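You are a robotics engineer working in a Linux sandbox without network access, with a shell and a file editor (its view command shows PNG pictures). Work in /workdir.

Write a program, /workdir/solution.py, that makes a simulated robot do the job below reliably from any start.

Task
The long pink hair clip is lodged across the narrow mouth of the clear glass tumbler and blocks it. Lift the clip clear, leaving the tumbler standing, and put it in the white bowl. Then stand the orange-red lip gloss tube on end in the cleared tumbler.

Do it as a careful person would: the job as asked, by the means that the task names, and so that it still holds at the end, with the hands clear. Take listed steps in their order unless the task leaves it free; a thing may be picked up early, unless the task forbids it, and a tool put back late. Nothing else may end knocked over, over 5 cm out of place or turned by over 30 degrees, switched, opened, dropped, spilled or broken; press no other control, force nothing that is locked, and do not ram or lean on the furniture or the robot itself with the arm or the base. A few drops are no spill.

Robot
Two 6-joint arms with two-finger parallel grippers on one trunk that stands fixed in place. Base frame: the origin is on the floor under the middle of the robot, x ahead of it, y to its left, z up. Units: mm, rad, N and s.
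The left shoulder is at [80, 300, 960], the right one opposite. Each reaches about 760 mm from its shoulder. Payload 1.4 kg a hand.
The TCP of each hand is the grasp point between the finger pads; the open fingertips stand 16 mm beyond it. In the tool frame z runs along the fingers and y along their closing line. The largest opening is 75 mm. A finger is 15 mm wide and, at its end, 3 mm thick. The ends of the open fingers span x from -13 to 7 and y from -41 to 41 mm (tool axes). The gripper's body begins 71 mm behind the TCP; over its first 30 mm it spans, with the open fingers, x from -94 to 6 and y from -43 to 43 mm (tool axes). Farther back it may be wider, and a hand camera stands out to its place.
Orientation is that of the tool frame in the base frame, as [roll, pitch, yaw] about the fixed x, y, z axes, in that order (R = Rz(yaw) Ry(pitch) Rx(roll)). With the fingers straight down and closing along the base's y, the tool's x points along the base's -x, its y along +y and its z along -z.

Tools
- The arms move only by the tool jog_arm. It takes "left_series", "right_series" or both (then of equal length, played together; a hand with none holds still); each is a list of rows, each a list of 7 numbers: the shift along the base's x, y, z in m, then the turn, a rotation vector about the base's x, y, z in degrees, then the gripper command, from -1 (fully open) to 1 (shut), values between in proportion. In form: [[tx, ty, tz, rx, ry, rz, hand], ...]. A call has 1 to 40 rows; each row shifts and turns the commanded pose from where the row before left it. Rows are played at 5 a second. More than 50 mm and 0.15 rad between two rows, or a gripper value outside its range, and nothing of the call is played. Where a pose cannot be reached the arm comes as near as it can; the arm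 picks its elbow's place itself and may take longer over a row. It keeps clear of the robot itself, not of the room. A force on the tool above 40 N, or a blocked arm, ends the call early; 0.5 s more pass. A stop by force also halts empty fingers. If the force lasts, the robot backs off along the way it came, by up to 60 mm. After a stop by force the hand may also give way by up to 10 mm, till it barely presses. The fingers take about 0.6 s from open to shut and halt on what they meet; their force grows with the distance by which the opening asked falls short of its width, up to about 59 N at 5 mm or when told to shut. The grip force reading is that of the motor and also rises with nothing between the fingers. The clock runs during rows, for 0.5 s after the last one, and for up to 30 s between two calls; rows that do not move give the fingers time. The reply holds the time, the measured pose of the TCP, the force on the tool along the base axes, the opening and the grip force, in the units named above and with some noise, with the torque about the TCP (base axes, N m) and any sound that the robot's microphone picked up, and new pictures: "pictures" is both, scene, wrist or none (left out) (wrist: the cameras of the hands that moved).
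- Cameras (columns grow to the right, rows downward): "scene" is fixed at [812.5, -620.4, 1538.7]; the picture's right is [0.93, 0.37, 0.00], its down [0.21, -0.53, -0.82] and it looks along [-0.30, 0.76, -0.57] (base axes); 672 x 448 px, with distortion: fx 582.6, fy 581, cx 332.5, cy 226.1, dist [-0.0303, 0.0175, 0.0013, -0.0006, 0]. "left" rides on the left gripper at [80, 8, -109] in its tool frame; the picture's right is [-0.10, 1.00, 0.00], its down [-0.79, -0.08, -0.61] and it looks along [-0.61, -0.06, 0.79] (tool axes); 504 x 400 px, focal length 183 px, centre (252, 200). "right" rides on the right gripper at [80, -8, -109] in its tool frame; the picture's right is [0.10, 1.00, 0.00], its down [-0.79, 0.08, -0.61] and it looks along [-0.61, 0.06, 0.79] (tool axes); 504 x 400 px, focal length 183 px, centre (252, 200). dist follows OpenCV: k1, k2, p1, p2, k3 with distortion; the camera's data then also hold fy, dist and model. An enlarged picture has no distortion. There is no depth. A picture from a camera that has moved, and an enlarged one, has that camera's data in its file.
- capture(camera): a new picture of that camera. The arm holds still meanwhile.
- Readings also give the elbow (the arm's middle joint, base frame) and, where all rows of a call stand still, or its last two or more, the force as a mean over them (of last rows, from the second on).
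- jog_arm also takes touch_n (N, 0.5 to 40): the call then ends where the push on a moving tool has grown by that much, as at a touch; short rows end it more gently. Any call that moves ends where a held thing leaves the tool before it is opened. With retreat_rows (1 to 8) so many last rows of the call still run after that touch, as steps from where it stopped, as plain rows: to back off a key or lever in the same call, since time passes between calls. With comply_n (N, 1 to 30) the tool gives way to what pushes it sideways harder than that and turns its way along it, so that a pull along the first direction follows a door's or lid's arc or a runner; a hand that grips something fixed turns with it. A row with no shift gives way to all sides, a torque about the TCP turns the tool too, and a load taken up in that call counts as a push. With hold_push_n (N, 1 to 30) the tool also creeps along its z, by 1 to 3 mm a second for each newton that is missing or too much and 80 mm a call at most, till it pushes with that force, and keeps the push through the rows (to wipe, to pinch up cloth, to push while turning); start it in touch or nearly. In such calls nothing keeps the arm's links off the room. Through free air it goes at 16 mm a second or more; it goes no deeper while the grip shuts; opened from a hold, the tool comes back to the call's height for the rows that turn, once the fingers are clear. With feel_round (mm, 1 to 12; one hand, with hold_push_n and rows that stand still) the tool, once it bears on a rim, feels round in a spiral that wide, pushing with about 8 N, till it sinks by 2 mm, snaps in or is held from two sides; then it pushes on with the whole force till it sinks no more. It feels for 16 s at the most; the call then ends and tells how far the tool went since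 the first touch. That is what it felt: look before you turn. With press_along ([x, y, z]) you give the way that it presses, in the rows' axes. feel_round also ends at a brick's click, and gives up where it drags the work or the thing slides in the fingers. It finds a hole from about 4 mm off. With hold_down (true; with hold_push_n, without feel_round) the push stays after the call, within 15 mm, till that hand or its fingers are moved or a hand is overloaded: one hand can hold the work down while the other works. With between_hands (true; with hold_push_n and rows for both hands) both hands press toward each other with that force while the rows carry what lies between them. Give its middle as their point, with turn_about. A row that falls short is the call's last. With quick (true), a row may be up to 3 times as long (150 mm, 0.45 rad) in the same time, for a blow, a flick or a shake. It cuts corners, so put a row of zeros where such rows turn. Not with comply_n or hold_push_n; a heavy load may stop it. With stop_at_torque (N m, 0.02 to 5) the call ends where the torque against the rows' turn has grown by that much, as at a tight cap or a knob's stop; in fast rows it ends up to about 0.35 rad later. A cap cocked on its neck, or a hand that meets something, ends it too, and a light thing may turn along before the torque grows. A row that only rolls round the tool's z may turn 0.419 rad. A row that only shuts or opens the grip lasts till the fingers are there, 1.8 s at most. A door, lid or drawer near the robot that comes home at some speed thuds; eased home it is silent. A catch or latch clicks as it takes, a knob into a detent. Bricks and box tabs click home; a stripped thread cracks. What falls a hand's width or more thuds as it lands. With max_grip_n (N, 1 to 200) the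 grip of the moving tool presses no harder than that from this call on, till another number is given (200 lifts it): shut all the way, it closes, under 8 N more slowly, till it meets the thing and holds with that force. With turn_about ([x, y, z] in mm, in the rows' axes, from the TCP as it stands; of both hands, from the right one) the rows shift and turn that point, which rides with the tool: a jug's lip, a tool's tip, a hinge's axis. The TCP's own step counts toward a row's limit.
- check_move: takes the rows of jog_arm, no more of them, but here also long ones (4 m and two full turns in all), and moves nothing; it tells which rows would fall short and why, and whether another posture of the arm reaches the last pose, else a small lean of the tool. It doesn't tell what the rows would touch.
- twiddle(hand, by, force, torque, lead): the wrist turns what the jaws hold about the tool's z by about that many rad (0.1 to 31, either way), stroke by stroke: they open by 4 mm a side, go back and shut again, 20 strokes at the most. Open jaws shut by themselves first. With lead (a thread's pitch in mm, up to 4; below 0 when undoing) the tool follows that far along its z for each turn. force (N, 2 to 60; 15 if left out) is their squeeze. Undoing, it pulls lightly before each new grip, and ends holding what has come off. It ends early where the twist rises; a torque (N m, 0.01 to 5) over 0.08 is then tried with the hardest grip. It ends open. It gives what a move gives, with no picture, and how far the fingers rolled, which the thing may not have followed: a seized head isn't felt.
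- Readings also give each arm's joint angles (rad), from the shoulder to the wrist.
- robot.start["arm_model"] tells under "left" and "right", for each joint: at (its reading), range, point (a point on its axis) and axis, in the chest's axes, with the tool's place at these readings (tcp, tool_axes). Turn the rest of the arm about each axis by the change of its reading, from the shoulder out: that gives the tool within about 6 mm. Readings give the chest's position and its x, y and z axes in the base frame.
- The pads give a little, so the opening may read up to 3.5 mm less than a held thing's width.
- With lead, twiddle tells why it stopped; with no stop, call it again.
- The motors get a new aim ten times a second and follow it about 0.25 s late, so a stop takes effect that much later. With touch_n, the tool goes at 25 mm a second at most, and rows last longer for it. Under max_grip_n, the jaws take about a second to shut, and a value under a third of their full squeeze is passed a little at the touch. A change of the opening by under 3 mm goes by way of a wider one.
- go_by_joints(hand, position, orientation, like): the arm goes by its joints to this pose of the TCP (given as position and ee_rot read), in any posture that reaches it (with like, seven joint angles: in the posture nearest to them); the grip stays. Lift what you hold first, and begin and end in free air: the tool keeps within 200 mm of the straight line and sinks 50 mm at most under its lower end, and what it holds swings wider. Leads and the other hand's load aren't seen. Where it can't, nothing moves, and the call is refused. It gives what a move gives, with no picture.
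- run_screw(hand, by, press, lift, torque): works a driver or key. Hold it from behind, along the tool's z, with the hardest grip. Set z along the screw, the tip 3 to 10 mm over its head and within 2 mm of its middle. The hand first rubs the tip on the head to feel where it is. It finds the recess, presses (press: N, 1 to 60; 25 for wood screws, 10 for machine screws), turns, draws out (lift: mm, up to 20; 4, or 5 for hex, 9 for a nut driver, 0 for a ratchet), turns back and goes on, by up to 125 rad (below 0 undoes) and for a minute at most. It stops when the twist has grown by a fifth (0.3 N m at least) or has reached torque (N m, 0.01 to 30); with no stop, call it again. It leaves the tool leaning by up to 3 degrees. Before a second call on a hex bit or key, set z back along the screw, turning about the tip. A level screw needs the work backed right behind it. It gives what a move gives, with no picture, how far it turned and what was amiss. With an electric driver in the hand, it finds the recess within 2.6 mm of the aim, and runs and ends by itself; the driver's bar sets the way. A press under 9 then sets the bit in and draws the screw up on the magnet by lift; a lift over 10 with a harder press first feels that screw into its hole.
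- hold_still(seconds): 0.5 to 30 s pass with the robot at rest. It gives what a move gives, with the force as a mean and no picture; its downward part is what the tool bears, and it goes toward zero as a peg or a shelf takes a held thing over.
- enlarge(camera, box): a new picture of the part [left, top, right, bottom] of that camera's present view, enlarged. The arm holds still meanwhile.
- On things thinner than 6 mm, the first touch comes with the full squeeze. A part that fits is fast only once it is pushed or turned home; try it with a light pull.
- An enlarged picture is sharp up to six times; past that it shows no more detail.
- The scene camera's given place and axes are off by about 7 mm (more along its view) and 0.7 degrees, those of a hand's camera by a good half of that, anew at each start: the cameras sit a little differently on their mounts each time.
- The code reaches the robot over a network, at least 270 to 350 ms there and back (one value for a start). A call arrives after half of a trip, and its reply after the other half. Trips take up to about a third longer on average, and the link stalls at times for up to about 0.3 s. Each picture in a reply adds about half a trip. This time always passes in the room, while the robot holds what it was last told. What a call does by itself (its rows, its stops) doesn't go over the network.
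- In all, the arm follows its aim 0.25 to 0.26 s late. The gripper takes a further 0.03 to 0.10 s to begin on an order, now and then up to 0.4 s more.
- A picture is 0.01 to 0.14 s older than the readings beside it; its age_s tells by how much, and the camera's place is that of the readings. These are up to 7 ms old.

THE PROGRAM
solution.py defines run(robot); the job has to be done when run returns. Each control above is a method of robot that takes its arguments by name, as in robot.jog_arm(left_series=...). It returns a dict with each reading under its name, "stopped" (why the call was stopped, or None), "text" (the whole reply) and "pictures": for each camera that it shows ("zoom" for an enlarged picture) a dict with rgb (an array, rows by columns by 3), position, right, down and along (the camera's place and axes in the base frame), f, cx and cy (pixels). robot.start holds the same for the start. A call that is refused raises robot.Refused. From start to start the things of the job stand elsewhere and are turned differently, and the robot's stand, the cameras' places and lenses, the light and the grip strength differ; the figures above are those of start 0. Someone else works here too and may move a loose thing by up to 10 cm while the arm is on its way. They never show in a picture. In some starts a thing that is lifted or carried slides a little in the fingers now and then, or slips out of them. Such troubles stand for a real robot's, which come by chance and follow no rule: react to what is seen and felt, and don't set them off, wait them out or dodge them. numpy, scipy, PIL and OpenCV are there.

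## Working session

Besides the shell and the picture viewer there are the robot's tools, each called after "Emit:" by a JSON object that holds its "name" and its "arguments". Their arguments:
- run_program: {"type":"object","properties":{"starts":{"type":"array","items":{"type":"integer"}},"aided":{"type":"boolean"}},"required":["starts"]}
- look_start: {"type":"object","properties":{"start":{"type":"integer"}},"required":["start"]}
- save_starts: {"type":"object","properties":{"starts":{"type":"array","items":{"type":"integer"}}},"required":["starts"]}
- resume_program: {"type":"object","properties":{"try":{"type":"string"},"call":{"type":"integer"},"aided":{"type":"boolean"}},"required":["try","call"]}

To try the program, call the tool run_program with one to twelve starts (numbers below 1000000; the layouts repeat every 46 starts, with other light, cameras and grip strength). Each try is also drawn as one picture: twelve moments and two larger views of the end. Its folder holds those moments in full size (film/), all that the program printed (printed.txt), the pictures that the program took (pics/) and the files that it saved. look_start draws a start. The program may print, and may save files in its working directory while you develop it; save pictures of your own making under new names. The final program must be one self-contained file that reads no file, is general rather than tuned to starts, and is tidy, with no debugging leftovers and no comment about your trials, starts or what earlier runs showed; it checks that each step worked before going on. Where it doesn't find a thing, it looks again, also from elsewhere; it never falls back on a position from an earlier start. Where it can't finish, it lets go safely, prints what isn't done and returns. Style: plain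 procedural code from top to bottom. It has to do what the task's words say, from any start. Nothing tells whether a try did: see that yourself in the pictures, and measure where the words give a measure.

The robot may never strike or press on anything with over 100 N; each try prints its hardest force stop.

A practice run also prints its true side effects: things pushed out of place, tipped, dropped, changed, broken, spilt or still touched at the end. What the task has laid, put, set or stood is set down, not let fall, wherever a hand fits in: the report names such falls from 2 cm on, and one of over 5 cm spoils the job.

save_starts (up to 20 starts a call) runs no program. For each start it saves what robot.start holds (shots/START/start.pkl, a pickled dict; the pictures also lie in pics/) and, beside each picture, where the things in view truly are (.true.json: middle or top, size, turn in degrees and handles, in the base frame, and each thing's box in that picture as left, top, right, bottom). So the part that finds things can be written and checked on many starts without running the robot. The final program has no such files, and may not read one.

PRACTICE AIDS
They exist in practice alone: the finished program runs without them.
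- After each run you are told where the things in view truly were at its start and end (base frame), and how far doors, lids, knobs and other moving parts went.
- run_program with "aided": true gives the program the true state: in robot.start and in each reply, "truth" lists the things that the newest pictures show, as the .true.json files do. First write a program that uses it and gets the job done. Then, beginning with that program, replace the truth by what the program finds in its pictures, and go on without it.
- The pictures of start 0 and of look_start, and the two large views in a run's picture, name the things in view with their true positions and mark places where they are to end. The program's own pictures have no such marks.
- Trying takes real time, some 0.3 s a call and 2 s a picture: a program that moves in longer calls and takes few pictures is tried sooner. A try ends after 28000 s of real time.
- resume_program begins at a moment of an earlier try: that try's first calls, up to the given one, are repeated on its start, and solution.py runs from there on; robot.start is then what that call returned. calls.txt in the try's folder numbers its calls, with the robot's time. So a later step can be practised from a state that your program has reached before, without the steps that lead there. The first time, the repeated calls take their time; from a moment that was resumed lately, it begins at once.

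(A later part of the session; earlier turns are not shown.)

Emit:
{"name": "run_program", "arguments": {"starts": [13,16,27,38,12,29], "aided": true}}

```text
start 13: the program ran to its end; ended at 244 s after 156 calls; force stops 0; side effects: none; picture: runs/011_start13/film.png
truly, at the start (base frame, mm): banana hair clip middle [711.0, 210.0, 922.0], turned -11.0 degrees; mixing dish middle [732.0, 76.0, 843.0], turned 30.0 degrees; lip gloss tube middle [740.0, -120.0, 850.0], turned -180.0 degrees; tumbler middle [710.0, 205.0, 866.0], turned -11.0 degrees; fitness watch middle [705.0, -275.0, 829.0], turned -120.0 degrees; charging puck middle [703.0, -278.0, 823.0], turned 180.0 degrees; banana hair clip clasp middle [715.0, 206.0, 932.0], turned to -0.0 degrees (shut 0.0, open 100.0); end vanity drawer middle [703.0, 292.0, 687.0], slid to 0.0 (shut 0.0, open 330.0); shallow vanity drawer middle [704.0, -344.0, 687.0], slid to 0.0 (shut 0.0, open 330.0); lip gloss tube cap middle [740.0, -120.0, 890.0], turned -180.0 degrees; watch cord middle [791.0, -334.0, 877.0]; blush case lid middle [826.0, -335.0, 868.0], turned to -0.0 degrees (shut 0.0, open 110.0); blush case middle [826.0, -335.0, 853.0], turned -80.0 degrees; balm tin lid middle [828.0, -334.0, 838.0], turned -120.0 degrees; balm tin middle [828.0, -334.0, 830.0], turned -120.0 degrees; soap bar middle [795.0, -476.0, 834.0], turned -72.0 degrees
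truly, at the end (base frame, mm): banana hair clip middle [748.0, 68.0, 858.0], turned -133.0 degrees; mixing dish middle [732.0, 76.0, 843.0], turned 30.0 degrees; lip gloss tube middle [712.0, 204.0, 862.0], turned -172.0 degrees; tumbler middle [710.0, 205.0, 866.0], turned -11.0 degrees; black hair ribbon middle [303.0, 489.0, 1326.0], its own corners [[267.0, 493.0, 1215.0], [310.0, 487.0, 1208.0], [333.0, 495.0, 1233.0], [285.0, 487.0, 1226.0]], 7% lying open; floral hair ribbon middle [231.0, 487.0, 1316.0], its own corners [[189.0, 493.0, 1187.0], [253.0, 474.0, 1179.0], [274.0, 495.0, 1225.0], [203.0, 484.0, 1215.0]], 7% lying open; lip gloss tube cap middle [712.0, 204.0, 902.0], turned -172.0 degrees; fitness watch middle [705.0, -275.0, 829.0], turned -120.0 degrees; charging puck middle [703.0, -278.0, 823.0], turned 180.0 degrees; swab box middle [618.0, 644.0, 1156.0], turned 0.0 degrees
truly, parts that move: banana hair clip clasp turns from 0 (shut) to 100 (open) degrees: -0 at the start, -0 to -0 on the way, -0 at the end; end vanity drawer slides from 0 (shut) to 330 (open) mm: 0 at the start, 0 to 0 on the way, 0 at the end; shallow vanity drawer slides from 0 (shut) to 330 (open) mm: 0 at the start, 0 to 0 on the way, 0 at the end; blush case lid turns from 0 (shut) to 110 (open) degrees: -0 at the start, -0 to -0 on the way, -0 at the end
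The bowl is not seen where it stood; looking for it.
The hair clip lies in the bowl and the lip gloss tube stands in the tumbler.

start 16: the program ran to its end; ended at 392 s after 251 calls; force stops 0; side effects: banana hair clip was let fall 4 cm into its place; picture: runs/011_start16/film.png
truly, at the start (base frame, mm): banana hair clip middle [775.0, 112.0, 922.0], turned -173.0 degrees; mixing dish middle [702.0, -17.0, 843.0], turned -81.0 degrees; lip gloss tube middle [740.0, -120.0, 850.0], turned -180.0 degrees; tumbler middle [774.0, 117.0, 866.0], turned -173.0 degrees; fitness watch middle [705.0, -275.0, 829.0], turned -120.0 degrees; charging puck middle [703.0, -278.0, 823.0], turned 180.0 degrees; end vanity drawer middle [703.0, 292.0, 687.0], slid to 0.0 (shut 0.0, open 330.0); shallow vanity drawer middle [704.0, -344.0, 687.0], slid to 0.0 (shut 0.0, open 330.0); lip gloss tube cap middle [740.0, -120.0, 890.0], turned -180.0 degrees; watch cord middle [791.0, -334.0, 877.0]; banana hair clip clasp middle [770.0, 114.0, 932.0], turned to -0.0 degrees (shut 0.0, open 100.0); blush case lid middle [826.0, -335.0, 868.0], turned to -0.0 degrees (shut 0.0, open 110.0); blush case middle [826.0, -335.0, 853.0], turned -80.0 degrees; balm tin lid middle [828.0, -334.0, 838.0], turned -120.0 degrees; balm tin middle [828.0, -334.0, 830.0], turned -120.0 degrees; soap bar middle [795.0, -476.0, 834.0], turned -72.0 degrees
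truly, at the end (base frame, mm): banana hair clip middle [711.0, -30.0, 856.0], turned 76.0 degrees; mixing dish middle [702.0, -17.0, 843.0], turned -81.0 degrees; lip gloss tube middle [772.0, 116.0, 862.0], turned 117.0 degrees; tumbler middle [774.0, 117.0, 866.0], turned -173.0 degrees; black hair ribbon middle [303.0, 489.0, 1326.0], its own corners [[267.0, 493.0, 1215.0], [310.0, 487.0, 1208.0], [333.0, 495.0, 1233.0], [285.0, 487.0, 1226.0]], 7% lying open; floral hair ribbon middle [231.0, 487.0, 1316.0], its own corners [[189.0, 493.0, 1187.0], [253.0, 474.0, 1179.0], [274.0, 495.0, 1225.0], [203.0, 484.0, 1215.0]], 7% lying open; fitness watch middle [705.0, -275.0, 829.0], turned -120.0 degrees; sheep figurine middle [565.0, 649.0, 1137.0], turned 0.0 degrees; swab box middle [618.0, 644.0, 1156.0], turned 0.0 degrees; watch cord middle [791.0, -334.0, 877.0]
truly, parts that move: end vanity drawer slides from 0 (shut) to 330 (open) mm: 0 at the start, 0 to 0 on the way, 0 at the end; shallow vanity drawer slides from 0 (shut) to 330 (open) mm: 0 at the start, 0 to 0 on the way, 0 at the end; banana hair clip clasp turns from 0 (shut) to 100 (open) degrees: -0 at the start, -0 to -0 on the way, -0 at the end; blush case lid turns from 0 (shut) to 110 (open) degrees: -0 at the start, -0 to -0 on the way, -0 at the end; hair oil bottle pump slides from 0 (shut) to 12 (open) mm: -0 at the start, -0 to -0 on the way, -0 at the end
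The hair clip lies in the bowl and the lip gloss tube stands in the tumbler.

start 27: the program ran to its end; ended at 306 s after 208 calls; force stops 0; side effects: none; picture: runs/011_start27/film.png
truly, at the start (base frame, mm): banana hair clip middle [771.0, 269.0, 922.0], turned 128.0 degrees; mixing dish middle [592.0, -7.0, 843.0], turned 42.0 degrees; lip gloss tube middle [740.0, -70.0, 850.0], turned -180.0 degrees; tumbler middle [775.0, 272.0, 866.0], turned 128.0 degrees; fitness watch middle [705.0, -225.0, 829.0], turned -120.0 degrees; charging puck middle [703.0, -228.0, 823.0], turned 180.0 degrees; shallow vanity drawer middle [704.0, -294.0, 687.0], slid to 0.0 (shut 0.0, open 330.0); end vanity drawer middle [703.0, 342.0, 687.0], slid to 0.0 (shut 0.0, open 330.0); banana hair clip clasp middle [770.0, 274.0, 932.0], turned to -0.0 degrees (shut 0.0, open 100.0); watch cord middle [791.0, -284.0, 877.0]; lip gloss tube cap middle [740.0, -70.0, 890.0], turned -180.0 degrees; soap bar middle [795.0, -426.0, 834.0], turned -72.0 degrees; blush case lid middle [826.0, -285.0, 868.0], turned to -0.0 degrees (shut 0.0, open 110.0); blush case middle [826.0, -285.0, 853.0], turned -80.0 degrees; balm tin lid middle [828.0, -284.0, 838.0], turned -120.0 degrees; balm tin middle [828.0, -284.0, 830.0], turned -120.0 degrees
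truly, at the end (base frame, mm): banana hair clip middle [575.0, 5.0, 856.0], turned 72.0 degrees; mixing dish middle [585.0, 2.0, 843.0], turned 38.0 degrees; lip gloss tube middle [773.0, 270.0, 862.0], turned -115.0 degrees; tumbler middle [775.0, 272.0, 866.0], turned 128.0 degrees; fitness watch middle [705.0, -225.0, 829.0], turned -120.0 degrees; charging puck middle [703.0, -228.0, 823.0], turned 180.0 degrees; banana hair clip clasp middle [583.0, 8.0, 863.0], turned to -0.0 degrees (shut 0.0, open 100.0); lip gloss tube cap middle [773.0, 270.0, 902.0], turned -115.0 degrees; watch cord middle [791.0, -284.0, 877.0]; washcloth middle [142.0, -642.0, 825.0], its own corners [[290.0, -585.0, 823.0], [10.0, -560.0, 823.0], [8.0, -566.0, 829.0], [287.0, -590.0, 829.0]], 53% lying open
truly, parts that move: shallow vanity drawer slides from 0 (shut) to 330 (open) mm: 0 at the start, 0 to 0 on the way, 0 at the end; end vanity drawer slides from 0 (shut) to 330 (open) mm: 0 at the start, 0 to 0 on the way, 0 at the end; banana hair clip clasp turns from 0 (shut) to 100 (open) degrees: -0 at the start, -0 to -0 on the way, -0 at the end; blush case lid turns from 0 (shut) to 110 (open) degrees: -0 at the start, -0 to -0 on the way, -0 at the end
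The left arm was stopped: stopped in row 1 (left hand): the arm was blocked (hand on something outside); the commanded pose is now the measured one
The bowl is not seen where it stood; looking for it.
The right arm was stopped: stopped in row 1 (right hand): the held thing left the tool; the commanded pose is now the measured one
The tube has slipped out of the fingers.
The hair clip lies in the bowl and the lip gloss tube stands in the tumbler.

start 38: the program ran to its end; ended at 167 s after 105 calls; force stops 0; side effects: none; picture: runs/011_start38/film.png
truly, at the start (base frame, mm): banana hair clip middle [529.0, 259.0, 922.0], turned 167.0 degrees; mixing dish middle [738.0, 90.0, 843.0], turned 2.0 degrees; lip gloss tube middle [690.0, -70.0, 850.0], turned -180.0 degrees; tumbler middle [530.0, 264.0, 866.0], turned 167.0 degrees; banana hair clip clasp middle [525.0, 263.0, 932.0], turned to -0.0 degrees (shut 0.0, open 100.0); fitness watch middle [655.0, -225.0, 829.0], turned -120.0 degrees; charging puck middle [653.0, -228.0, 823.0], turned 180.0 degrees; shallow vanity drawer middle [654.0, -294.0, 687.0], slid to 0.0 (shut 0.0, open 330.0); end vanity drawer middle [653.0, 342.0, 687.0], slid to 0.0 (shut 0.0, open 330.0); watch cord middle [741.0, -284.0, 877.0]; lip gloss tube cap middle [690.0, -70.0, 890.0], turned -180.0 degrees; blush case lid middle [776.0, -285.0, 868.0], turned to -0.0 degrees (shut 0.0, open 110.0); blush case middle [776.0, -285.0, 853.0], turned -80.0 degrees; balm tin lid middle [778.0, -284.0, 838.0], turned -120.0 degrees; balm tin middle [778.0, -284.0, 830.0], turned -120.0 degrees; dark hair ribbon middle [237.0, 655.0, 1053.0], its own corners [[216.0, 639.0, 927.0], [251.0, 641.0, 925.0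], [254.0, 682.0, 938.0], [221.0, 668.0, 935.0]], 12% lying open
truly, at the end (base frame, mm): banana hair clip middle [746.0, 83.0, 856.0], turned 43.0 degrees; mixing dish middle [738.0, 90.0, 843.0], turned 2.0 degrees; lip gloss tube middle [529.0, 266.0, 862.0], turned 178.0 degrees; tumbler middle [530.0, 264.0, 866.0], turned 167.0 degrees; lip gloss tube cap middle [529.0, 266.0, 902.0], turned 178.0 degrees; fitness watch middle [655.0, -225.0, 829.0], turned -120.0 degrees; charging puck middle [653.0, -228.0, 823.0], turned 180.0 degrees; dark hair ribbon middle [237.0, 655.0, 1053.0], its own corners [[216.0, 639.0, 927.0], [251.0, 641.0, 925.0], [254.0, 682.0, 938.0], [221.0, 668.0, 935.0]], 12% lying open; tiger hair ribbon middle [168.0, 645.0, 1094.0], its own corners [[131.0, 646.0, 1012.0], [193.0, 636.0, 1006.0], [196.0, 637.0, 1022.0], [140.0, 676.0, 1020.0]], 13% lying open; watch cord middle [741.0, -284.0, 877.0]; cat figurine middle [372.0, 698.0, 1152.0], turned 0.0 degrees; pillar candle middle [322.0, 706.0, 1171.0], turned -180.0 degrees; sheep figurine middle [515.0, 699.0, 1137.0], turned 0.0 degrees; end vanity drawer middle [653.0, 342.0, 687.0], slid to 0.0 (shut 0.0, open 330.0); soap bar middle [745.0, -426.0, 834.0], turned -72.0 degrees; blush case lid middle [776.0, -285.0, 868.0], turned to -0.0 degrees (shut 0.0, open 110.0)
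truly, parts that move: banana hair clip clasp turns from 0 (shut) to 100 (open) degrees: -0 at the start, -0 to -0 on the way, -0 at the end; shallow vanity drawer slides from 0 (shut) to 330 (open) mm: 0 at the start, 0 to 0 on the way, 0 at the end; end vanity drawer slides from 0 (shut) to 330 (open) mm: 0 at the start, 0 to 0 on the way, 0 at the end; blush case lid turns from 0 (shut) to 110 (open) degrees: -0 at the start, -0 to -0 on the way, -0 at the end; hair oil bottle pump slides from 0 (shut) to 12 (open) mm: -0 at the start, -0 to -0 on the way, -0 at the end
The hair clip lies in the bowl and the lip gloss tube stands in the tumbler.

start 12: the program ran to its end; ended at 149 s after 95 calls; force stops 0; side effects: none; picture: runs/011_start12/film.png
truly, at the start (base frame, mm): banana hair clip middle [603.0, 158.0, 922.0], turned 23.0 degrees; mixing dish middle [535.0, -35.0, 843.0], turned 12.0 degrees; lip gloss tube middle [690.0, -120.0, 850.0], turned -180.0 degrees; tumbler middle [605.0, 153.0, 866.0], turned 23.0 degrees; banana hair clip clasp middle [608.0, 157.0, 932.0], turned to -0.0 degrees (shut 0.0, open 100.0); fitness watch middle [655.0, -275.0, 829.0], turned -120.0 degrees; charging puck middle [653.0, -278.0, 823.0], turned 180.0 degrees; end vanity drawer middle [653.0, 292.0, 687.0], slid to 0.0 (shut 0.0, open 330.0); shallow vanity drawer middle [654.0, -344.0, 687.0], slid to 0.0 (shut 0.0, open 330.0); lip gloss tube cap middle [690.0, -120.0, 890.0], turned -180.0 degrees; watch cord middle [741.0, -334.0, 877.0]; blush case lid middle [776.0, -335.0, 868.0], turned to -0.0 degrees (shut 0.0, open 110.0); blush case middle [776.0, -335.0, 853.0], turned -80.0 degrees; balm tin lid middle [778.0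, -334.0, 838.0], turned -120.0 degrees; balm tin middle [778.0, -334.0, 830.0], turned -120.0 degrees; soap bar middle [745.0, -476.0, 834.0], turned -72.0 degrees
truly, at the end (base frame, mm): banana hair clip middle [535.0, -46.0, 856.0], turned 0.0 degrees; mixing dish middle [536.0, -35.0, 843.0], turned 9.0 degrees; lip gloss tube middle [605.0, 155.0, 862.0], turned 175.0 degrees; tumbler middle [605.0, 153.0, 866.0], turned 23.0 degrees; lip gloss tube cap middle [605.0, 155.0, 902.0], turned 175.0 degrees; fitness watch middle [655.0, -275.0, 829.0], turned -120.0 degrees; charging puck middle [653.0, -278.0, 823.0], turned 180.0 degrees; banana hair clip clasp middle [540.0, -43.0, 866.0], turned to -0.0 degrees (shut 0.0, open 100.0); watch cord middle [741.0, -334.0, 877.0]; blush case lid middle [776.0, -335.0, 868.0], turned to -0.0 degrees (shut 0.0, open 110.0); blush case middle [776.0, -335.0, 853.0], turned -80.0 degrees; shallow vanity drawer middle [654.0, -344.0, 687.0], slid to 0.0 (shut 0.0, open 330.0); balm tin lid middle [778.0, -334.0, 838.0], turned -120.0 degrees; soap bar middle [745.0, -476.0, 834.0], turned -72.0 degrees; balm tin middle [778.0, -334.0, 830.0], turned -120.0 degrees; end vanity drawer middle [653.0, 292.0, 687.0], slid to 0.0 (shut 0.0, open 330.0)
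truly, parts that move: banana hair clip clasp turns from 0 (shut) to 100 (open) degrees: -0 at the start, -0 to -0 on the way, -0 at the end; end vanity drawer slides from 0 (shut) to 330 (open) mm: 0 at the start, 0 to 0 on the way, 0 at the end; shallow vanity drawer slides from 0 (shut) to 330 (open) mm: 0 at the start, 0 to 0 on the way, 0 at the end; blush case lid turns from 0 (shut) to 110 (open) degrees: -0 at the start, -0 to -0 on the way, -0 at the end
The hair clip lies in the bowl and the lip gloss tube stands in the tumbler.

start 29: the program ran to its end; ended at 293 s after 204 calls; force stops 0; side effects: none; picture: runs/011_start29/film.png
truly, at the start (base frame, mm): banana hair clip middle [658.0, 309.0, 922.0], turned -164.0 degrees; mixing dish middle [590.0, 17.0, 843.0], turned -65.0 degrees; lip gloss tube middle [740.0, -70.0, 850.0], turned -180.0 degrees; tumbler middle [657.0, 314.0, 866.0], turned -164.0 degrees; banana hair clip clasp middle [653.0, 310.0, 932.0], turned to -0.0 degrees (shut 0.0, open 100.0); fitness watch middle [705.0, -225.0, 829.0], turned -120.0 degrees; charging puck middle [703.0, -228.0, 823.0], turned 180.0 degrees; end vanity drawer middle [703.0, 342.0, 687.0], slid to 0.0 (shut 0.0, open 330.0); shallow vanity drawer middle [704.0, -294.0, 687.0], slid to 0.0 (shut 0.0, open 330.0); watch cord middle [791.0, -284.0, 877.0]; lip gloss tube cap middle [740.0, -70.0, 890.0], turned -180.0 degrees; soap bar middle [795.0, -426.0, 834.0], turned -72.0 degrees; washcloth middle [142.0, -642.0, 825.0], its own corners [[290.0, -585.0, 823.0], [10.0, -560.0, 823.0], [8.0, -566.0, 829.0], [287.0, -590.0, 829.0]], 53% lying open; blush case lid middle [826.0, -285.0, 868.0], turned to -0.0 degrees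 (shut 0.0, open 110.0); blush case middle [826.0, -285.0, 853.0], turned -80.0 degrees; balm tin lid middle [828.0, -284.0, 838.0], turned -120.0 degrees
truly, at the end (base frame, mm): banana hair clip middle [597.0, 9.0, 856.0], turned -123.0 degrees; mixing dish middle [588.0, 18.0, 843.0], turned -66.0 degrees; lip gloss tube middle [665.0, 323.0, 862.0], turned 178.0 degrees; tumbler middle [658.0, 316.0, 866.0], turned -162.0 degrees; lip gloss tube cap middle [665.0, 323.0, 902.0], turned 178.0 degrees; black hair ribbon middle [303.0, 539.0, 1326.0], its own corners [[267.0, 543.0, 1215.0], [310.0, 537.0, 1208.0], [333.0, 545.0, 1233.0], [285.0, 537.0, 1226.0]], 7% lying open; floral hair ribbon middle [231.0, 537.0, 1316.0], its own corners [[189.0, 543.0, 1187.0], [253.0, 524.0, 1179.0], [274.0, 545.0, 1225.0], [203.0, 534.0, 1215.0]], 7% lying open; banana hair clip clasp middle [588.0, 9.0, 863.0], turned to -0.0 degrees (shut 0.0, open 100.0); fitness watch middle [705.0, -225.0, 829.0], turned -120.0 degrees; charging puck middle [703.0, -228.0, 823.0], turned 180.0 degrees; washcloth middle [142.0, -642.0, 825.0], its own corners [[290.0, -585.0, 823.0], [10.0, -560.0, 823.0], [8.0, -566.0, 829.0], [287.0, -590.0, 829.0]], 53% lying open
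truly, parts that move: banana hair clip clasp turns from 0 (shut) to 100 (open) degrees: -0 at the start, -0 to -0 on the way, -0 at the end; end vanity drawer slides from 0 (shut) to 330 (open) mm: 0 at the start, 0 to 0 on the way, 0 at the end; shallow vanity drawer slides from 0 (shut) to 330 (open) mm: 0 at the start, 0 to 0 on the way, 0 at the end; blush case lid turns from 0 (shut) to 110 (open) degrees: -0 at the start, -0 to -0 on the way, -0 at the end
The hair clip lies in the bowl and the lip gloss tube stands in the tumbler.
```

```bash
cd /workdir && ls && wc -l src/* && cat src/10_head.py src/20_geom.py src/40_arm.py
```

```text
ana.py
brief.sh
build.py
dev
ed.py
errfit.py
fits.py
kin.py
mont.py
pics
reach.py
replay.py
runs
shots
solution.py
src
start0
steps.py
t1.py
t10.py
t2.py
t3.py
t4.py
t5.py
t6.py
t7.py
t8.py
t9.py
tab.py
v
vlib.py
   22 src/10_head.py
  104 src/20_geom.py
  275 src/30_vision.py
   68 src/35_search.py
  250 src/40_arm.py
  145 src/50_look.py
  201 src/55_find.py
  205 src/60_plan.py
  280 src/70_act.py
 1550 total
"""Lift the hair clip off the tumbler, lay it in the bowl, stand the lip gloss in the tumbler.

Poses are 4 x 4 matrices in the base frame, in mm. The pose of a thing has its origin in the
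middle of its underside; z points up through it, and y runs along the clip.
"""
import itertools

import cv2
import numpy as np
from scipy.spatial import KDTree
from scipy.spatial.transform import Rotation

COUNTER = 820.0
WORK_AREA = ((440.0, 920.0), (-330.0, 560.0))
UP = np.array([0.0, 0.0, 1.0])

TUMBLER_RADIUS, TUMBLER_HEIGHT, TUMBLER_FLOOR = 38.3, 92.0, 12.0
BOWL_RADIUS, BOWL_HEIGHT, BOWL_FLOOR = 51.5, 46.0, 5.0
TUBE_RADIUS, TUBE_LENGTH, TUBE_FOOT = 14.0, 118.0, 22.0
GOALS = {"clip": "bowl", "tube": "tumbler"}


# ---------------------------------------------------------------- geometry

def make_pose(position=(0, 0, 0), rotation=np.eye(3)):
    position, rotation = np.asarray(position, float), np.asarray(rotation, float)
    pose = np.zeros(np.broadcast_shapes(position.shape[:-1], rotation.shape[:-2]) + (4, 4))
    pose[..., :3, :3], pose[..., :3, 3], pose[..., 3, 3] = rotation, position, 1.0
    return pose


def turn(axes, degrees):
    """Rotation matrix or matrices from Euler angles."""
    return Rotation.from_euler(axes, degrees, degrees=True).as_matrix()


def twist(degrees):
    """Rotation matrix or matrices from a rotation vector."""
    return Rotation.from_rotvec(degrees, degrees=True).as_matrix()


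def place(pose, points):
    """Points given in a pose's own frame, in the frame around it."""
    points = np.asarray(points, float)
    if points.ndim == 1:
        return pose[..., :3, :3] @ points + pose[..., :3, 3]
    return points @ np.swapaxes(pose[..., :3, :3], -1, -2) + pose[..., None, :3, 3]


def shifted(pose, shift):
    return make_pose(pose[..., :3, 3] + shift, pose[..., :3, :3])


def nudged(pose, change, pivot=(0, 0, 0)):
    """The pose shifted by change[:3] and turned by change[3:6] about one of its own points."""
    rotation = twist(change[3:6]) @ pose[:3, :3]
    return make_pose(place(pose, pivot) + change[:3] - rotation @ pivot, rotation)


def difference(start, end):
    """Shift (mm) and rotation vector (degrees) that lead from one pose to the other."""
    spin = Rotation.from_matrix(end[:3, :3] @ start[:3, :3].T).as_rotvec(degrees=True)
    return end[:3, 3] - start[:3, 3], spin


def length(vector):
    return np.linalg.norm(vector, axis=-1)


def lean(pose):
    """Angle between a pose's z and the vertical, in degrees."""
    return np.degrees(np.arccos(np.clip(pose[..., 2, 2], -1, 1)))


def grid(*values):
    """All combinations of the values, one to a row."""
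    return np.stack(np.meshgrid(*values, indexing="ij"), -1).reshape(-1, len(values)).astype(float)


def circle(radius, height, count=32):
    angle = np.arange(count) * 2 * np.pi / count
    return np.column_stack([radius * np.cos(angle), radius * np.sin(angle), np.full(count, height)])


def arch(side, rise, opened, count=13):
    """Middle line of one of the clip's two combs, from the hinge to the free end."""
    t = np.linspace(0, 1, count)
    line = np.column_stack([np.full(count, side), -88 * t, rise * np.sin(np.pi * t)])
    return line @ turn("x", -opened).T + (0, 43.6, 6)


def comb(line, radius=4.8):
    """Points round a comb's back and down its teeth to the plate."""
    along = np.gradient(line, axis=0)
    normal = np.cross(along / length(along)[:, None], (1, 0, 0))
    rings = [line + c[0] * np.array([1, 0, 0]) + c[1] * normal for c in circle(radius, 0, 10)]
    return np.vstack(rings + [[(line[0, 0], -38, 2), (line[0, 0], 38, 2)]])


def finger(levels, across=(0, 1), through=(0, 1)):
    """Points of the finger on the tool's +y side, its pad at y = 0, at these values of z."""
    stations = (-62, -50, -37, -20, -10, 0, 10, 15.5)
    thickness = np.interp(levels, stations, (24, 22, 17.7, 10.6, 7.5, 5, 3, 2.2))
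    edge = np.interp(levels, stations, (-93, -62, -48, -35, -26, -17.5, -8.5, -3.5))
    return np.array([(7 + a * (e - 7), b * t, z) for z, t, e in zip(levels, thickness, edge)
                     for a in across for b in through])


def finger_pair(points, opening):
    """Both fingers' points in the tool frame, for one opening or for many."""
    points = points + np.multiply.outer(opening, [[0, 0.5, 0]])
    return np.concatenate([points, points * (1, -1, 1)], -2)


# What the cameras see of each thing, as convex parts, and the middle of that.
OUTLINES = {
    "clip": [grid((-10.9, 10.9), np.linspace(-45.7, 45.7, 19), (0.3, 2.3)),
             comb(arch(-4.6, 7.9, 0.0)), comb(arch(4.6, 18.8, 10.5))],
    "tube": [np.vstack([circle(r, z) for r, z in ((12.9, TUBE_FOOT), (13.65, 110), (13.5, 113),
                                                  (12, 115.5), (8.5, 117.2), (5, TUBE_LENGTH))])],
    "bowl": [circle(BOWL_RADIUS, BOWL_HEIGHT - 0.5, 64)],
    "tumbler": [circle(TUMBLER_RADIUS, TUMBLER_HEIGHT - 1, 64)],
}
MIDDLES = {"clip": (0, 0, 14), "tube": (0, 0, 70), "bowl": (0, 0, 45.5), "tumbler": (0, 0, 91)}


# ---------------------------------------------------------------- the arms

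SIDES = {"left": 1.0, "right": -1.0}
OTHER = {"left": "right", "right": "left"}
SHOULDER_AHEAD, UPPER_ARM, FOREARM, WRIST = 20.0, 264.0, 252.3, 74.0
WRIST_IN_TOOL = (-44.0, 0.0, -166.4)
FINGERS_DOWN = np.diag([-1.0, 1.0, -1.0])
WIDEST = 75.0


def arm_base(hand):
    return np.array([60.0, 300.0 * SIDES[hand], 960.0])


def bearing(hand, point):
    """Direction of a point from the arm's base, in degrees."""
    x, y = np.asarray(point)[:2] - arm_base(hand)[:2]
    return np.degrees(np.arctan2(y, x))


def pointing(heading, tilt):
    """Tool rotation with the fingers leaning from straight down by tilt, toward the heading."""
    return turn("ZY", np.stack(np.broadcast_arrays(heading, -np.asarray(tilt)), -1)) @ FINGERS_DOWN


def joints_for(hand, pose):
    """Swing, upper arm's rise, elbow's bend, wrist's pitch, wrist's yaw and roll, in degrees."""
    x, y, height = np.moveaxis(place(pose, WRIST_IN_TOOL) - arm_base(hand), -1, 0)
    swing = np.arctan2(y, x)
    out = np.stack([np.cos(swing), np.sin(swing), 0 * swing], -1)
    tool_x, tool_z = pose[..., :3, 0], pose[..., :3, 2]
    pitch = np.arctan2(tool_z[..., 2], (tool_z * out).sum(-1))
    yaw = np.arcsin(np.clip((tool_z * np.cross(UP, out)).sum(-1), -1, 1))
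    under = out * np.sin(pitch)[..., None] - UP * np.cos(pitch)[..., None]
    roll = np.arctan2((np.cross(under, tool_x) * tool_z).sum(-1), (under * tool_x).sum(-1))
    ahead = np.hypot(x, y) - SHOULDER_AHEAD - WRIST * np.cos(pitch)
    above = height - WRIST * np.sin(pitch)
    cosine = (ahead ** 2 + above ** 2 - UPPER_ARM ** 2 - FOREARM ** 2) / (2 * UPPER_ARM * FOREARM)
    bend = np.arccos(np.clip(cosine, -1, 1))
    rise = (np.arctan2(above, ahead)
            + np.arctan2(FOREARM * np.sin(bend), UPPER_ARM + FOREARM * np.cos(bend)))
    return np.degrees(np.stack([swing, rise, bend, rise - bend - pitch, yaw, roll], -1))


def pose_for(hand, joints):
    swing, rise, bend, wrist, yaw, roll = np.moveaxis(joints, -1, 0)
    slopes = np.radians([rise, rise - bend, rise - bend - wrist])
    ahead = SHOULDER_AHEAD + np.tensordot((UPPER_ARM, FOREARM, WRIST), np.cos(slopes), 1)
    above = np.tensordot((UPPER_ARM, FOREARM, WRIST), np.sin(slopes), 1)
    centre = np.stack([ahead * np.cos(np.radians(swing)), ahead * np.sin(np.radians(swing)), above], -1)
    rotation = pointing(swing, 90 + rise - bend - wrist) @ turn("XZ", np.stack([-yaw, roll], -1))
    return make_pose(arm_base(hand) + centre - rotation @ WRIST_IN_TOOL, rotation)


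def shortfall(value, wanted, least):
    """A cost: 0 from wanted upward, 1 at least, and infinite below that."""
    return np.where(value < least, np.inf, np.clip((wanted - value) / (wanted - least), 0, 1) ** 2)


def strain(hand, poses):
    """A cost that grows as the poses bring the arm's joints near their ends."""
    _, rise, bend, wrist, yaw, roll = np.moveaxis(joints_for(hand, poses), -1, 0)
    return (2 * shortfall(bend, 34, 12) + shortfall(-bend, -135, -150) + shortfall(-rise, -115, -135)
            + shortfall(-abs(wrist - 13.8), -72, -84) + shortfall(-abs(yaw), -68, -82)
            + shortfall(-abs(roll), -100, -114))


def with_offsets(hand, poses, offsets):
    """The poses that the tool takes if the joints stand off by these degrees."""
    joints = joints_for(hand, poses)
    return pose_for(hand, joints + offsets) @ np.linalg.inv(pose_for(hand, joints)) @ poses


# ---------------------------------------------------------------- clearance

SLIDE = 18.0
FINGER_POINTS = np.vstack([finger((15.5, 11, 6, 1, -4, -10, -16), (0, 0.33, 0.67, 1)),
                           finger((-23, -31, -40, -50, -62), (0, 0.3, 1))])
# Balls (x, y, z, radius in the tool frame) round the gripper's body, its motors and its camera.
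BODY_BALLS = np.vstack([grid((-6, -32, -58, -84), (-32, 0, 32), [-76], [15]),
                        grid([-44], [0], (-105, -135, -165), [33]), [(-105, 0, -166, 45)],
                        grid((5, 25, 45, 65), [0], [-120], [11]), grid([86], (-7, 7), [-117], [17])])
SOLIDS = {
    "clip": np.vstack([OUTLINES["clip"][0][::2], OUTLINES["clip"][1][::3], OUTLINES["clip"][2][::2]]),
    "tube": np.vstack([circle(TUBE_RADIUS, z, 8) for z in np.linspace(0, TUBE_LENGTH, 12)]),
}
# Middle line of each vessel's wall as (radius, height), and half of its thickness.
WALLS = {
    "tumbler": (np.array([(0, TUMBLER_FLOOR - 1.7), (33.5, TUMBLER_FLOOR - 1.7),
                          (TUMBLER_RADIUS, TUMBLER_HEIGHT - 1.7)]), 1.7),
    "bowl": (np.array([(0, 3), (27, 3), (40, 16), (47.5, 31), (50, BOWL_HEIGHT - 2)]), 2.0),
    "tube": (np.array([(0, 8), (0, TUBE_LENGTH - 12)]), TUBE_RADIUS),
}


def distance_to(name, pose, points):
    """Distance of points from the surface of a thing."""
    local = (points - pose[:3, 3]) @ pose[:3, :3]
    if name == "clip":
        return length(np.maximum(abs(local - (0, 0, 18)) - (6, 41, 13), 0)) - 5
    line, half = WALLS[name]
    radius, height = np.hypot(local[..., 0], local[..., 1]), local[..., 2]
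    nearest = np.inf
    for (r, z), (dr, dz) in zip(line, np.diff(line, axis=0)):
        t = np.clip(((radius - r) * dr + (height - z) * dz) / (dr * dr + dz * dz), 0, 1)
        nearest = np.minimum(nearest, (radius - r - t * dr) ** 2 + (height - z - t * dz) ** 2)
    return np.sqrt(nearest) - half


def gap(job, points, without=(), radii=0.0):
    """Least distance of each set of points from the counter and the things on it."""
    nearest = points[..., 2] - COUNTER + (np.inf if "counter" in without else 0)
    for name, pose in job["things"].items():
        if name not in without:
            nearest = np.minimum(nearest, distance_to(name, pose, points))
    return (nearest - radii).min(-1)


def through_a_wall(job, points):
    """Whether each set of points reaches, below a vessel's rim, to both sides of its wall."""
    through = False
    for name in GOALS.values():
        (radii, heights), local = WALLS[name][0][1:].T, points - job["things"][name][:3, 3]
        below = local[..., 2] < heights[-1]
        inside = length(local[..., :2]) < np.interp(local[..., 2], heights, radii)
        through = through | (below & inside).any(-1) & (below & ~inside).any(-1)
    return through


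def body_gap(job, hand, poses):
    """Least distance of the hand behind its fingers from the things and from the other hand."""
    balls = place(poses, BODY_BALLS[:, :3])
    other = place(tool_pose(job, OTHER[hand]), (-20, 0, -100))
    return np.minimum(gap(job, balls, radii=BODY_BALLS[:, 3]),
                      (length(balls - other) - BODY_BALLS[:, 3]).min(-1) - 150)


def posture_cost(job, hand, poses):
    """A cost for poses that strain the arm, crowd the hand's body or swing it out to the wall."""
    cost = strain(hand, poses)
    fine = np.isfinite(cost)
    outmost = (place(poses[fine], BODY_BALLS[:, :3])[..., 1] * SIDES[hand] + BODY_BALLS[:, 3]).max(-1)
    cost[fine] += (3 * shortfall(body_gap(job, hand, poses[fine]), 22, 6)
                   + 4 * shortfall(-outmost, -470, -590))
    return cost


def free_room(job, hand, poses):
    """Least distance from everything else of the hand and of what it holds, should that slide down."""
    points = finger_pair(FINGER_POINTS, job["reading"][hand + "_grip_width"])
    room = np.minimum(body_gap(job, hand, poses), gap(job, place(poses, points)))
    if job["held"][hand]:
        name, in_hand = job["held"][hand]
        for slide in (0, SLIDE):
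            room = np.minimum(room, gap(job, place(poses @ in_hand, SOLIDS[name]) - UP * slide))
    return room


# ---------------------------------------------------------------- moving

def read_pose(job, hand):
    reading = job["reading"]
    rotation = Rotation.from_euler("xyz", reading[hand + "_ee_rot"]).as_matrix()
    return make_pose(reading[hand + "_position"], rotation)


def tool_pose(job, hand):
    """The tool's pose: the reading, corrected by what the hand's camera has shown."""
    return with_offsets(hand, read_pose(job, hand), job["offsets"][hand])


def jog(job, hand, steps, **options):
    """Play steps of (mm, degrees) with the hand's present grip. False if the robot stopped them."""
    grip = float(np.clip(1 - 2 * job["opening"][hand] / WIDEST, -1, 1))
    rows = [[*(step[:3] / 1000).tolist(), *step[3:].tolist(), grip] for step in np.array(steps, float)]
    for first in range(0, len(rows), 40):
        job["reading"] = job["robot"].jog_arm(**{hand + "_series": rows[first:first + 40]}, **options)
        if job["reading"]["stopped"]:
            print(f"The {hand} arm was stopped: {job['reading']['stopped']}")
            return False
    return True


def set_opening(job, hand, opening, **options):
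    job["opening"][hand] = opening
    return jog(job, hand, [np.zeros(6)], **options)


def eased(start, end, pace):
    """Fractions of the way between two poses, slow at both ends, in steps of about pace mm."""
    shift, spin = difference(start, end)
    count = int(np.ceil(max(length(shift), 4 * length(spin), 0.1) / pace))
    return (1 - np.cos(np.pi * np.arange(1, count + 1) / count)) / 2


def glide(job, hand, goal, pace=12.0):
    """Go straight to a pose."""
    start = tool_pose(job, hand)
    shares = np.diff(eased(start, goal, pace), prepend=0)
    return jog(job, hand, np.outer(shares, np.concatenate(difference(start, goal))))


def settle(job, hand, goal, within=1.5, tries=3):
    """Take out what the soft joints have left of the way."""
    for _ in range(tries):
        shift, spin = difference(tool_pose(job, hand), goal)
        if length(shift) < within and length(spin) < within:
            break
        if not glide(job, hand, goal, 6.0):
            return False
    return True


def route(hand, stations):
    """Poses along a way that leads through these sets of joint angles."""
    legs = [pose_for(hand, stations[0])[None]]
    for start, end in itertools.pairwise(stations):
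        if abs(end - start).max() > 0.01:
            count = int(np.ceil(abs((end - start) * (1, 1, 0.6, 0.5, 0.45, 0.4)).max() / 2.2)) + 1
            shares = (1 - np.cos(np.pi * np.arange(1, count + 1) / count)) / 2
            legs.append(pose_for(hand, start + np.outer(shares, end - start)))
    return np.concatenate(legs)


def travel(job, hand, goal):
    """Go to a pose, raising the arm on the way by as much as it takes to pass over everything."""
    start, end = joints_for(hand, tool_pose(job, hand)), joints_for(hand, goal)
    ends = free_room(job, hand, pose_for(hand, np.array([start, end])))

    def raised(joints, degrees):
        return joints + (0, degrees, 0, np.clip(94 - joints[3], 0, degrees), 0, 0)

    best = (np.inf, None)
    for first, second in sorted(itertools.product((0, 4, 8, 13, 19), repeat=2), key=sum):
        if first + second >= best[0]:
            break
        poses = route(hand, [start, raised(start, first), raised(end, second), end])
        gone = [length(poses[:, :3, 3] - poses[index, :3, 3]) for index in (0, -1)]
        wanted = np.minimum(28, np.minimum(ends[0] + 0.2 * gone[0], ends[1] + 0.2 * gone[1]) - 2)
        cost = first + second + 4 * max(0, (wanted - free_room(job, hand, poses)).max())
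        if cost < best[0]:
            best = (cost, poses)
    steps = []
    for before, after in itertools.pairwise(with_offsets(hand, best[1], -job["offsets"][hand])):
        step = np.concatenate(difference(before, after))
        pieces = int(max(length(step[:3]) / 42, length(step[3:]) / 8)) + 1
        steps += [step / pieces] * pieces
    return jog(job, hand, steps)
```

```bash
cd /workdir && cat src/70_act.py
```

```text
# ---------------------------------------------------------------- handling

SQUEEZE = {"clip": 25.0, "tube": 30.0}


def withdraw(job, hand):
    """Draw the open fingers back from whatever they are round, the soft joints' play taken up first."""
    for _ in range(4):
        before = tool_pose(job, hand)
        glide(job, hand, shifted(before, UP * 8))
        if tool_pose(job, hand)[2, 3] > before[2, 3] + 1.5:
            break
    tool = tool_pose(job, hand)
    return glide(job, hand, shifted(tool, APPROACH * way_out(tool)))


def park(job, hand):
    rest = make_pose((370, 320 * SIDES[hand], COUNTER + 200), pointing(0, 5))
    if length(tool_pose(job, hand)[:3, 3] - rest[:3, 3]) > 40:
        travel(job, hand, rest)


def let_go(job, hand):
    """Open the fingers a little and draw them away."""
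    name, in_hand = job["held"][hand]
    job["held"][hand], job["things"][name] = None, tool_pose(job, hand) @ in_hand
    set_opening(job, hand, min(job["reading"][hand + "_grip_width"] + 20, WIDEST))
    jog(job, hand, np.zeros((2, 6)))
    debug_truth(job, name, "released")  # DEBUG
    withdraw(job, hand)


def check_hold(job, hand):
    """Measure how the thing now sits in the fingers. False if it has left them."""
    name, before = job["held"][hand]
    jog(job, hand, np.zeros((2, 6)))
    if job["reading"][hand + "_grip_width"] < 4:
        return False
    swings = make_pose(rotation=turn("y", [[-45], [0], [45]])) @ before
    view = hand_view(job, hand, outline_of(name, tool_pose(job, hand) @ swings).reshape(-1, 3), 20)
    view, in_hand, best = dict(view, pose=job["mounts"][hand]), before, 0.25
    unmoved = ([0], 12, (2, 1, 2, 2, 4, 2))
    slid = ([0], 45, (10, 1, 10, 2, 5, 2))
    swung = ([0, -20, 20, -45, 45], 55, (10, 1, 10, 2, 10, 2))
    for angles, slack, spread in (unmoved, slid, swung):
        guesses = [make_pose(rotation=turn("y", angle)) @ before for angle in angles]
        pose, quality = match(view, name, guesses, slack, spread)
        if quality > best + 0.15:
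            in_hand, best = pose, quality
    # Smaller turns than this are within the error of the fit.
    if name == "tube" and lean(np.linalg.inv(before) @ in_hand) < 7:
        in_hand = shifted(before, place(in_hand, MIDDLES[name]) - place(before, MIDDLES[name]))
    job["held"][hand] = (name, in_hand)
    debug_held(job, hand, before, best)  # DEBUG
    return True


def check_lean(job, hand):
    """Correct the held tube's lean by the fixed camera, which sees it from another side."""
    name, in_hand = job["held"][hand]
    tool = tool_pose(job, hand)
    pose = tool @ in_hand
    view = scene_view(job, outline_of(name, pose), 30)
    if view is not None:
        seen, quality = match(view, name, [pose], 25, (10, 10, 10, 5, 5, 1))
        if quality > 0.7:
            ray = (pose[:3, 3] - view["pose"][:3, 3]) @ pose[:3, :3] * (1, 1, 0)
            axis = pose[:3, :3] @ ray / length(ray)
            turned = nudged(tool, np.r_[0, 0, 0, axis * (difference(pose, seen)[1] @ axis)])
            job["held"][hand] = (name, np.linalg.inv(tool) @ turned @ in_hand)
        debug_held(job, hand, in_hand, quality)  # DEBUG


def avoid_grip(job, name, plan):
    """Make a grip that has failed, and those like it, less attractive."""
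    grips = job["grips"][name]
    change = (grips["pose"] - plan["pose"]) * (1, 1, 1, 1 / 25)
    grips["cost"] = grips["cost"] + 2 * (length(change.reshape(-1, 16)) < 0.4)


def pick_up(job, name, plan):
    """Close in on a thing by the hand's camera, grip it and lift it. False if that fails."""
    hand = plan["hand"]

    def station(distance):
        goal = job["things"][name] @ plan["pose"]
        return shifted(goal, distance * way_out(goal))

    job["opening"][hand] = plan["opening"]
    if not (travel(job, hand, station(APPROACH)) and look(job, hand, name, 20)):
        return False
    if not (settle(job, hand, station(APPROACH), 7) and glide(job, hand, station(18))
            and fit_of(job, hand, name, 8, learn=False) > 0.35
            and settle(job, hand, station(-job["deeper"]), tries=4)):
        withdraw(job, hand)
        return False
    if tool_pose(job, hand)[2, 3] > station(0)[2, 3] + 5:
        print(f"Something keeps the fingers from getting round the {name}.")
        avoid_grip(job, name, plan)
        withdraw(job, hand)
        return False
    debug_truth(job, name, "before closing", hand, station(0))  # DEBUG
    set_opening(job, hand, 0.0, max_grip_n=SQUEEZE[name])
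    pose, tool, width = job["things"].pop(name), tool_pose(job, hand), job["reading"][hand + "_grip_width"]
    job["held"][hand] = (name, np.linalg.inv(tool) @ pose)
    debug(job, "closed", width, job["reading"][hand + "_grip_force"])  # DEBUG
    if width < plan["least width"]:
        print(f"The fingers have no proper hold on the {name}.")
        job["deeper"] = min(job["deeper"] + 3, 6)
        avoid_grip(job, name, plan)
        let_go(job, hand)
        return False
    if name == "clip" and width < 23.5:
        job["held"][hand] = (name, np.linalg.inv(plan["hold"]))
    job["deeper"] = 0
    settle(job, hand, shifted(tool, UP * hoist_for(job, name, pose)), 6)
    return True


def release_pose(job, plan):
    """Where the tool has to be to leave what it holds, and how high above that it can arrive."""
    hand = plan["hand"]
    name, in_hand = job["held"][hand]
    targets, costs = final_poses(job, name) if plan["vessel"] else plan["places"]
    tools, hoists = targets @ np.linalg.inv(in_hand), hoists_for(job, name, targets)
    astray = length((targets[:, :3, :3] - plan["target"][:3, :3]).reshape(-1, 9))
    costs = station_cost(job, hand, name, tools, job["reading"][hand + "_grip_width"] + 20, hoists,
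                         costs + 2 * astray)
    debug(job, "release cost", costs.min())  # DEBUG
    if not np.isfinite(costs.min()):
        return None, None
    plan["target"] = targets[costs.argmin()]
    return tools[costs.argmin()], hoists[costs.argmin()]


def lower(job, hand, goal, beyond):
    """Go down to a pose, and up to beyond mm on, till the hand stalls, and ease off the push.

    False if it stalls too high.
    """
    height, lost = tool_pose(job, hand)[2, 3] - goal[2, 3], -20.0
    while height > -beyond and lost < (8 if height < 12 else 25):
        step = np.clip(height - 9, 3.5, 35)
        if not glide(job, hand, shifted(goal, UP * (height - step))):
            return False
        sunk = height - (tool_pose(job, hand)[2, 3] - goal[2, 3])
        height, lost = height - sunk, lost + step - sunk if sunk < 0.4 * step else 0.0
        debug(job, "  down", step, difference(goal, tool_pose(job, hand))[0])  # DEBUG
    if lost > 4:
        glide(job, hand, shifted(tool_pose(job, hand), UP * (lost - 4)))
    return height < 15


def carry(job, plan):
    """Carry what the hand holds over its place, make sure of that place and lower it there.

    False if the thing is still in the air and in the fingers.
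    """
    hand, vessel = plan["hand"], plan["vessel"]
    name, sure = job["held"][hand][0], False
    for _ in range(7):
        if not check_hold(job, hand):
            print(f"The {name} has slipped out of the fingers.")
            return True
        if sure and name == "tube":
            check_lean(job, hand)
        goal, hoist = release_pose(job, plan)
        if goal is None:
            break
        above = shifted(goal, UP * hoist)
        shift, spin = difference(tool_pose(job, hand), above)
        if sure and length(shift) < 55 and length(spin) < 15:
            if settle(job, hand, above, 5) and lower(job, hand, goal, 3 if name == "clip" else 10):
                debug_truth(job, name, "down", hand, goal)  # DEBUG
                return True
            settle(job, hand, above, 6)
            sure = False
        elif travel(job, hand, shifted(above, UP * 28)):
            sure = vessel is None or still_there(job, hand, vessel)
            if not sure:
                print(f"The {vessel} is not seen where it stood; looking for it.")
                park(job, OTHER[hand])
                inspect(job, hand, vessel)
    return False


def put_aside(job, hand):
    """Leave what the hand holds on bare counter."""
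    name, in_hand = job["held"][hand]
    print(f"Setting the {name} down on the counter.")
    pose = tool_pose(job, hand) @ in_hand
    plan = {"hand": hand, "vessel": None, "target": pose, "places": counter_poses(job, name, pose, True)}
    if not carry(job, plan):
        tool = tool_pose(job, hand)
        lowest = place(tool @ job["held"][hand][1], SOLIDS[name])[:, 2].min()
        lower(job, hand, shifted(tool, UP * (COUNTER - lowest)), 10)
    let_go(job, hand)


# ---------------------------------------------------------------- the job

STEPS = {"clip": "the hair clip is not in the bowl",
         "tube": "the lip gloss tube does not stand in the tumbler"}


def is_done(job, hand, name):
    """Look whether the clip shows in the middle of the bowl, or the tube upright in the tumbler."""
    if name == "tube":
        inspect(job, hand, "tube")
        inspect(job, hand, "tumbler")
        return in_vessel(job, name, job["things"][name]) == "tumbler" and lean(job["things"][name]) < 10
    inspect(job, hand, "bowl")
    view = hand_view(job, hand, outline_of("bowl", job["things"]["bowl"]), 10)
    middle = silhouette(view, [circle(BOWL_RADIUS - 20, BOWL_HEIGHT)], job["things"]["bowl"])
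    debug(job, "pink share", colour_mask(view, name)[middle > 0].mean(), debug_error(name, job["things"][name]))  # DEBUG
    return colour_mask(view, name)[middle > 0].mean() > 0.1


def bring(job, name):
    """Get a thing into its vessel, and see that it is there."""
    for _ in range(8):
        plan = plan_move(job, name)
        hand = plan["hand"]
        park(job, OTHER[hand])
        if hand not in job["ready"]:
            calibrate_mount(job, hand)
        if plan["vessel"]:
            inspect(job, hand, plan["vessel"])
        inspect(job, hand, name)
        if name == "clip":
            look_under_clip(job, hand)
        plan = plan_move(job, name)
        if not np.isfinite(plan["cost"]):
            raise RuntimeError(f"neither hand can take the {name} and reach the {GOALS[name]} with it")
        if plan["hand"] == hand and pick_up(job, name, plan):
            if carry(job, plan):
                let_go(job, hand)
            else:
                put_aside(job, hand)
            if plan["vessel"] and is_done(job, hand, name):
                return
        inspect(job, hand, name)
    raise RuntimeError(f"the {name} would not go into the {GOALS[name]}")


def begin(robot):
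    """All that the program knows about the robot and the things."""
    job = {"robot": robot, "reading": robot.start, "things": {}, "sightings": [], "sites": [],
           "scene shift": np.zeros(3), "offsets": {hand: np.zeros(6) for hand in SIDES},
           "opening": dict.fromkeys(SIDES, WIDEST), "held": dict.fromkeys(SIDES), "ready": set(),
           "greys": {source: [] for source in ("scene", *SIDES)}, "deeper": 0,
           "grips": {"clip": clip_grips(), "tube": tube_grips()}}
    job["mounts"] = {hand: np.linalg.inv(read_pose(job, hand)) @ camera_pose(robot.start["pictures"][hand])
                     for hand in SIDES}
    return job


def run(robot):
    robot = debug_robot(robot)  # DEBUG
    job, left_to_do = begin(robot), list(STEPS)
    try:
        for hand in SIDES:
            park(job, hand)
        for name in ("bowl", "tube", "clip"):
            find(job, name)
        if not look_under_clip(job, "scene"):
            find(job, "tumbler")
        for name in STEPS:
            bring(job, name)
            left_to_do.remove(name)
    except (RuntimeError, robot.Refused) as trouble:
        print(f"Stopping: {trouble}.")
    for hand in SIDES:
        if job["held"][hand]:
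            put_aside(job, hand)
        park(job, hand)
    for name in left_to_do:
        print(f"Not done: {STEPS[name]}.")
    if not left_to_do:
        print("The hair clip lies in the bowl and the lip gloss tube stands in the tumbler.")
```

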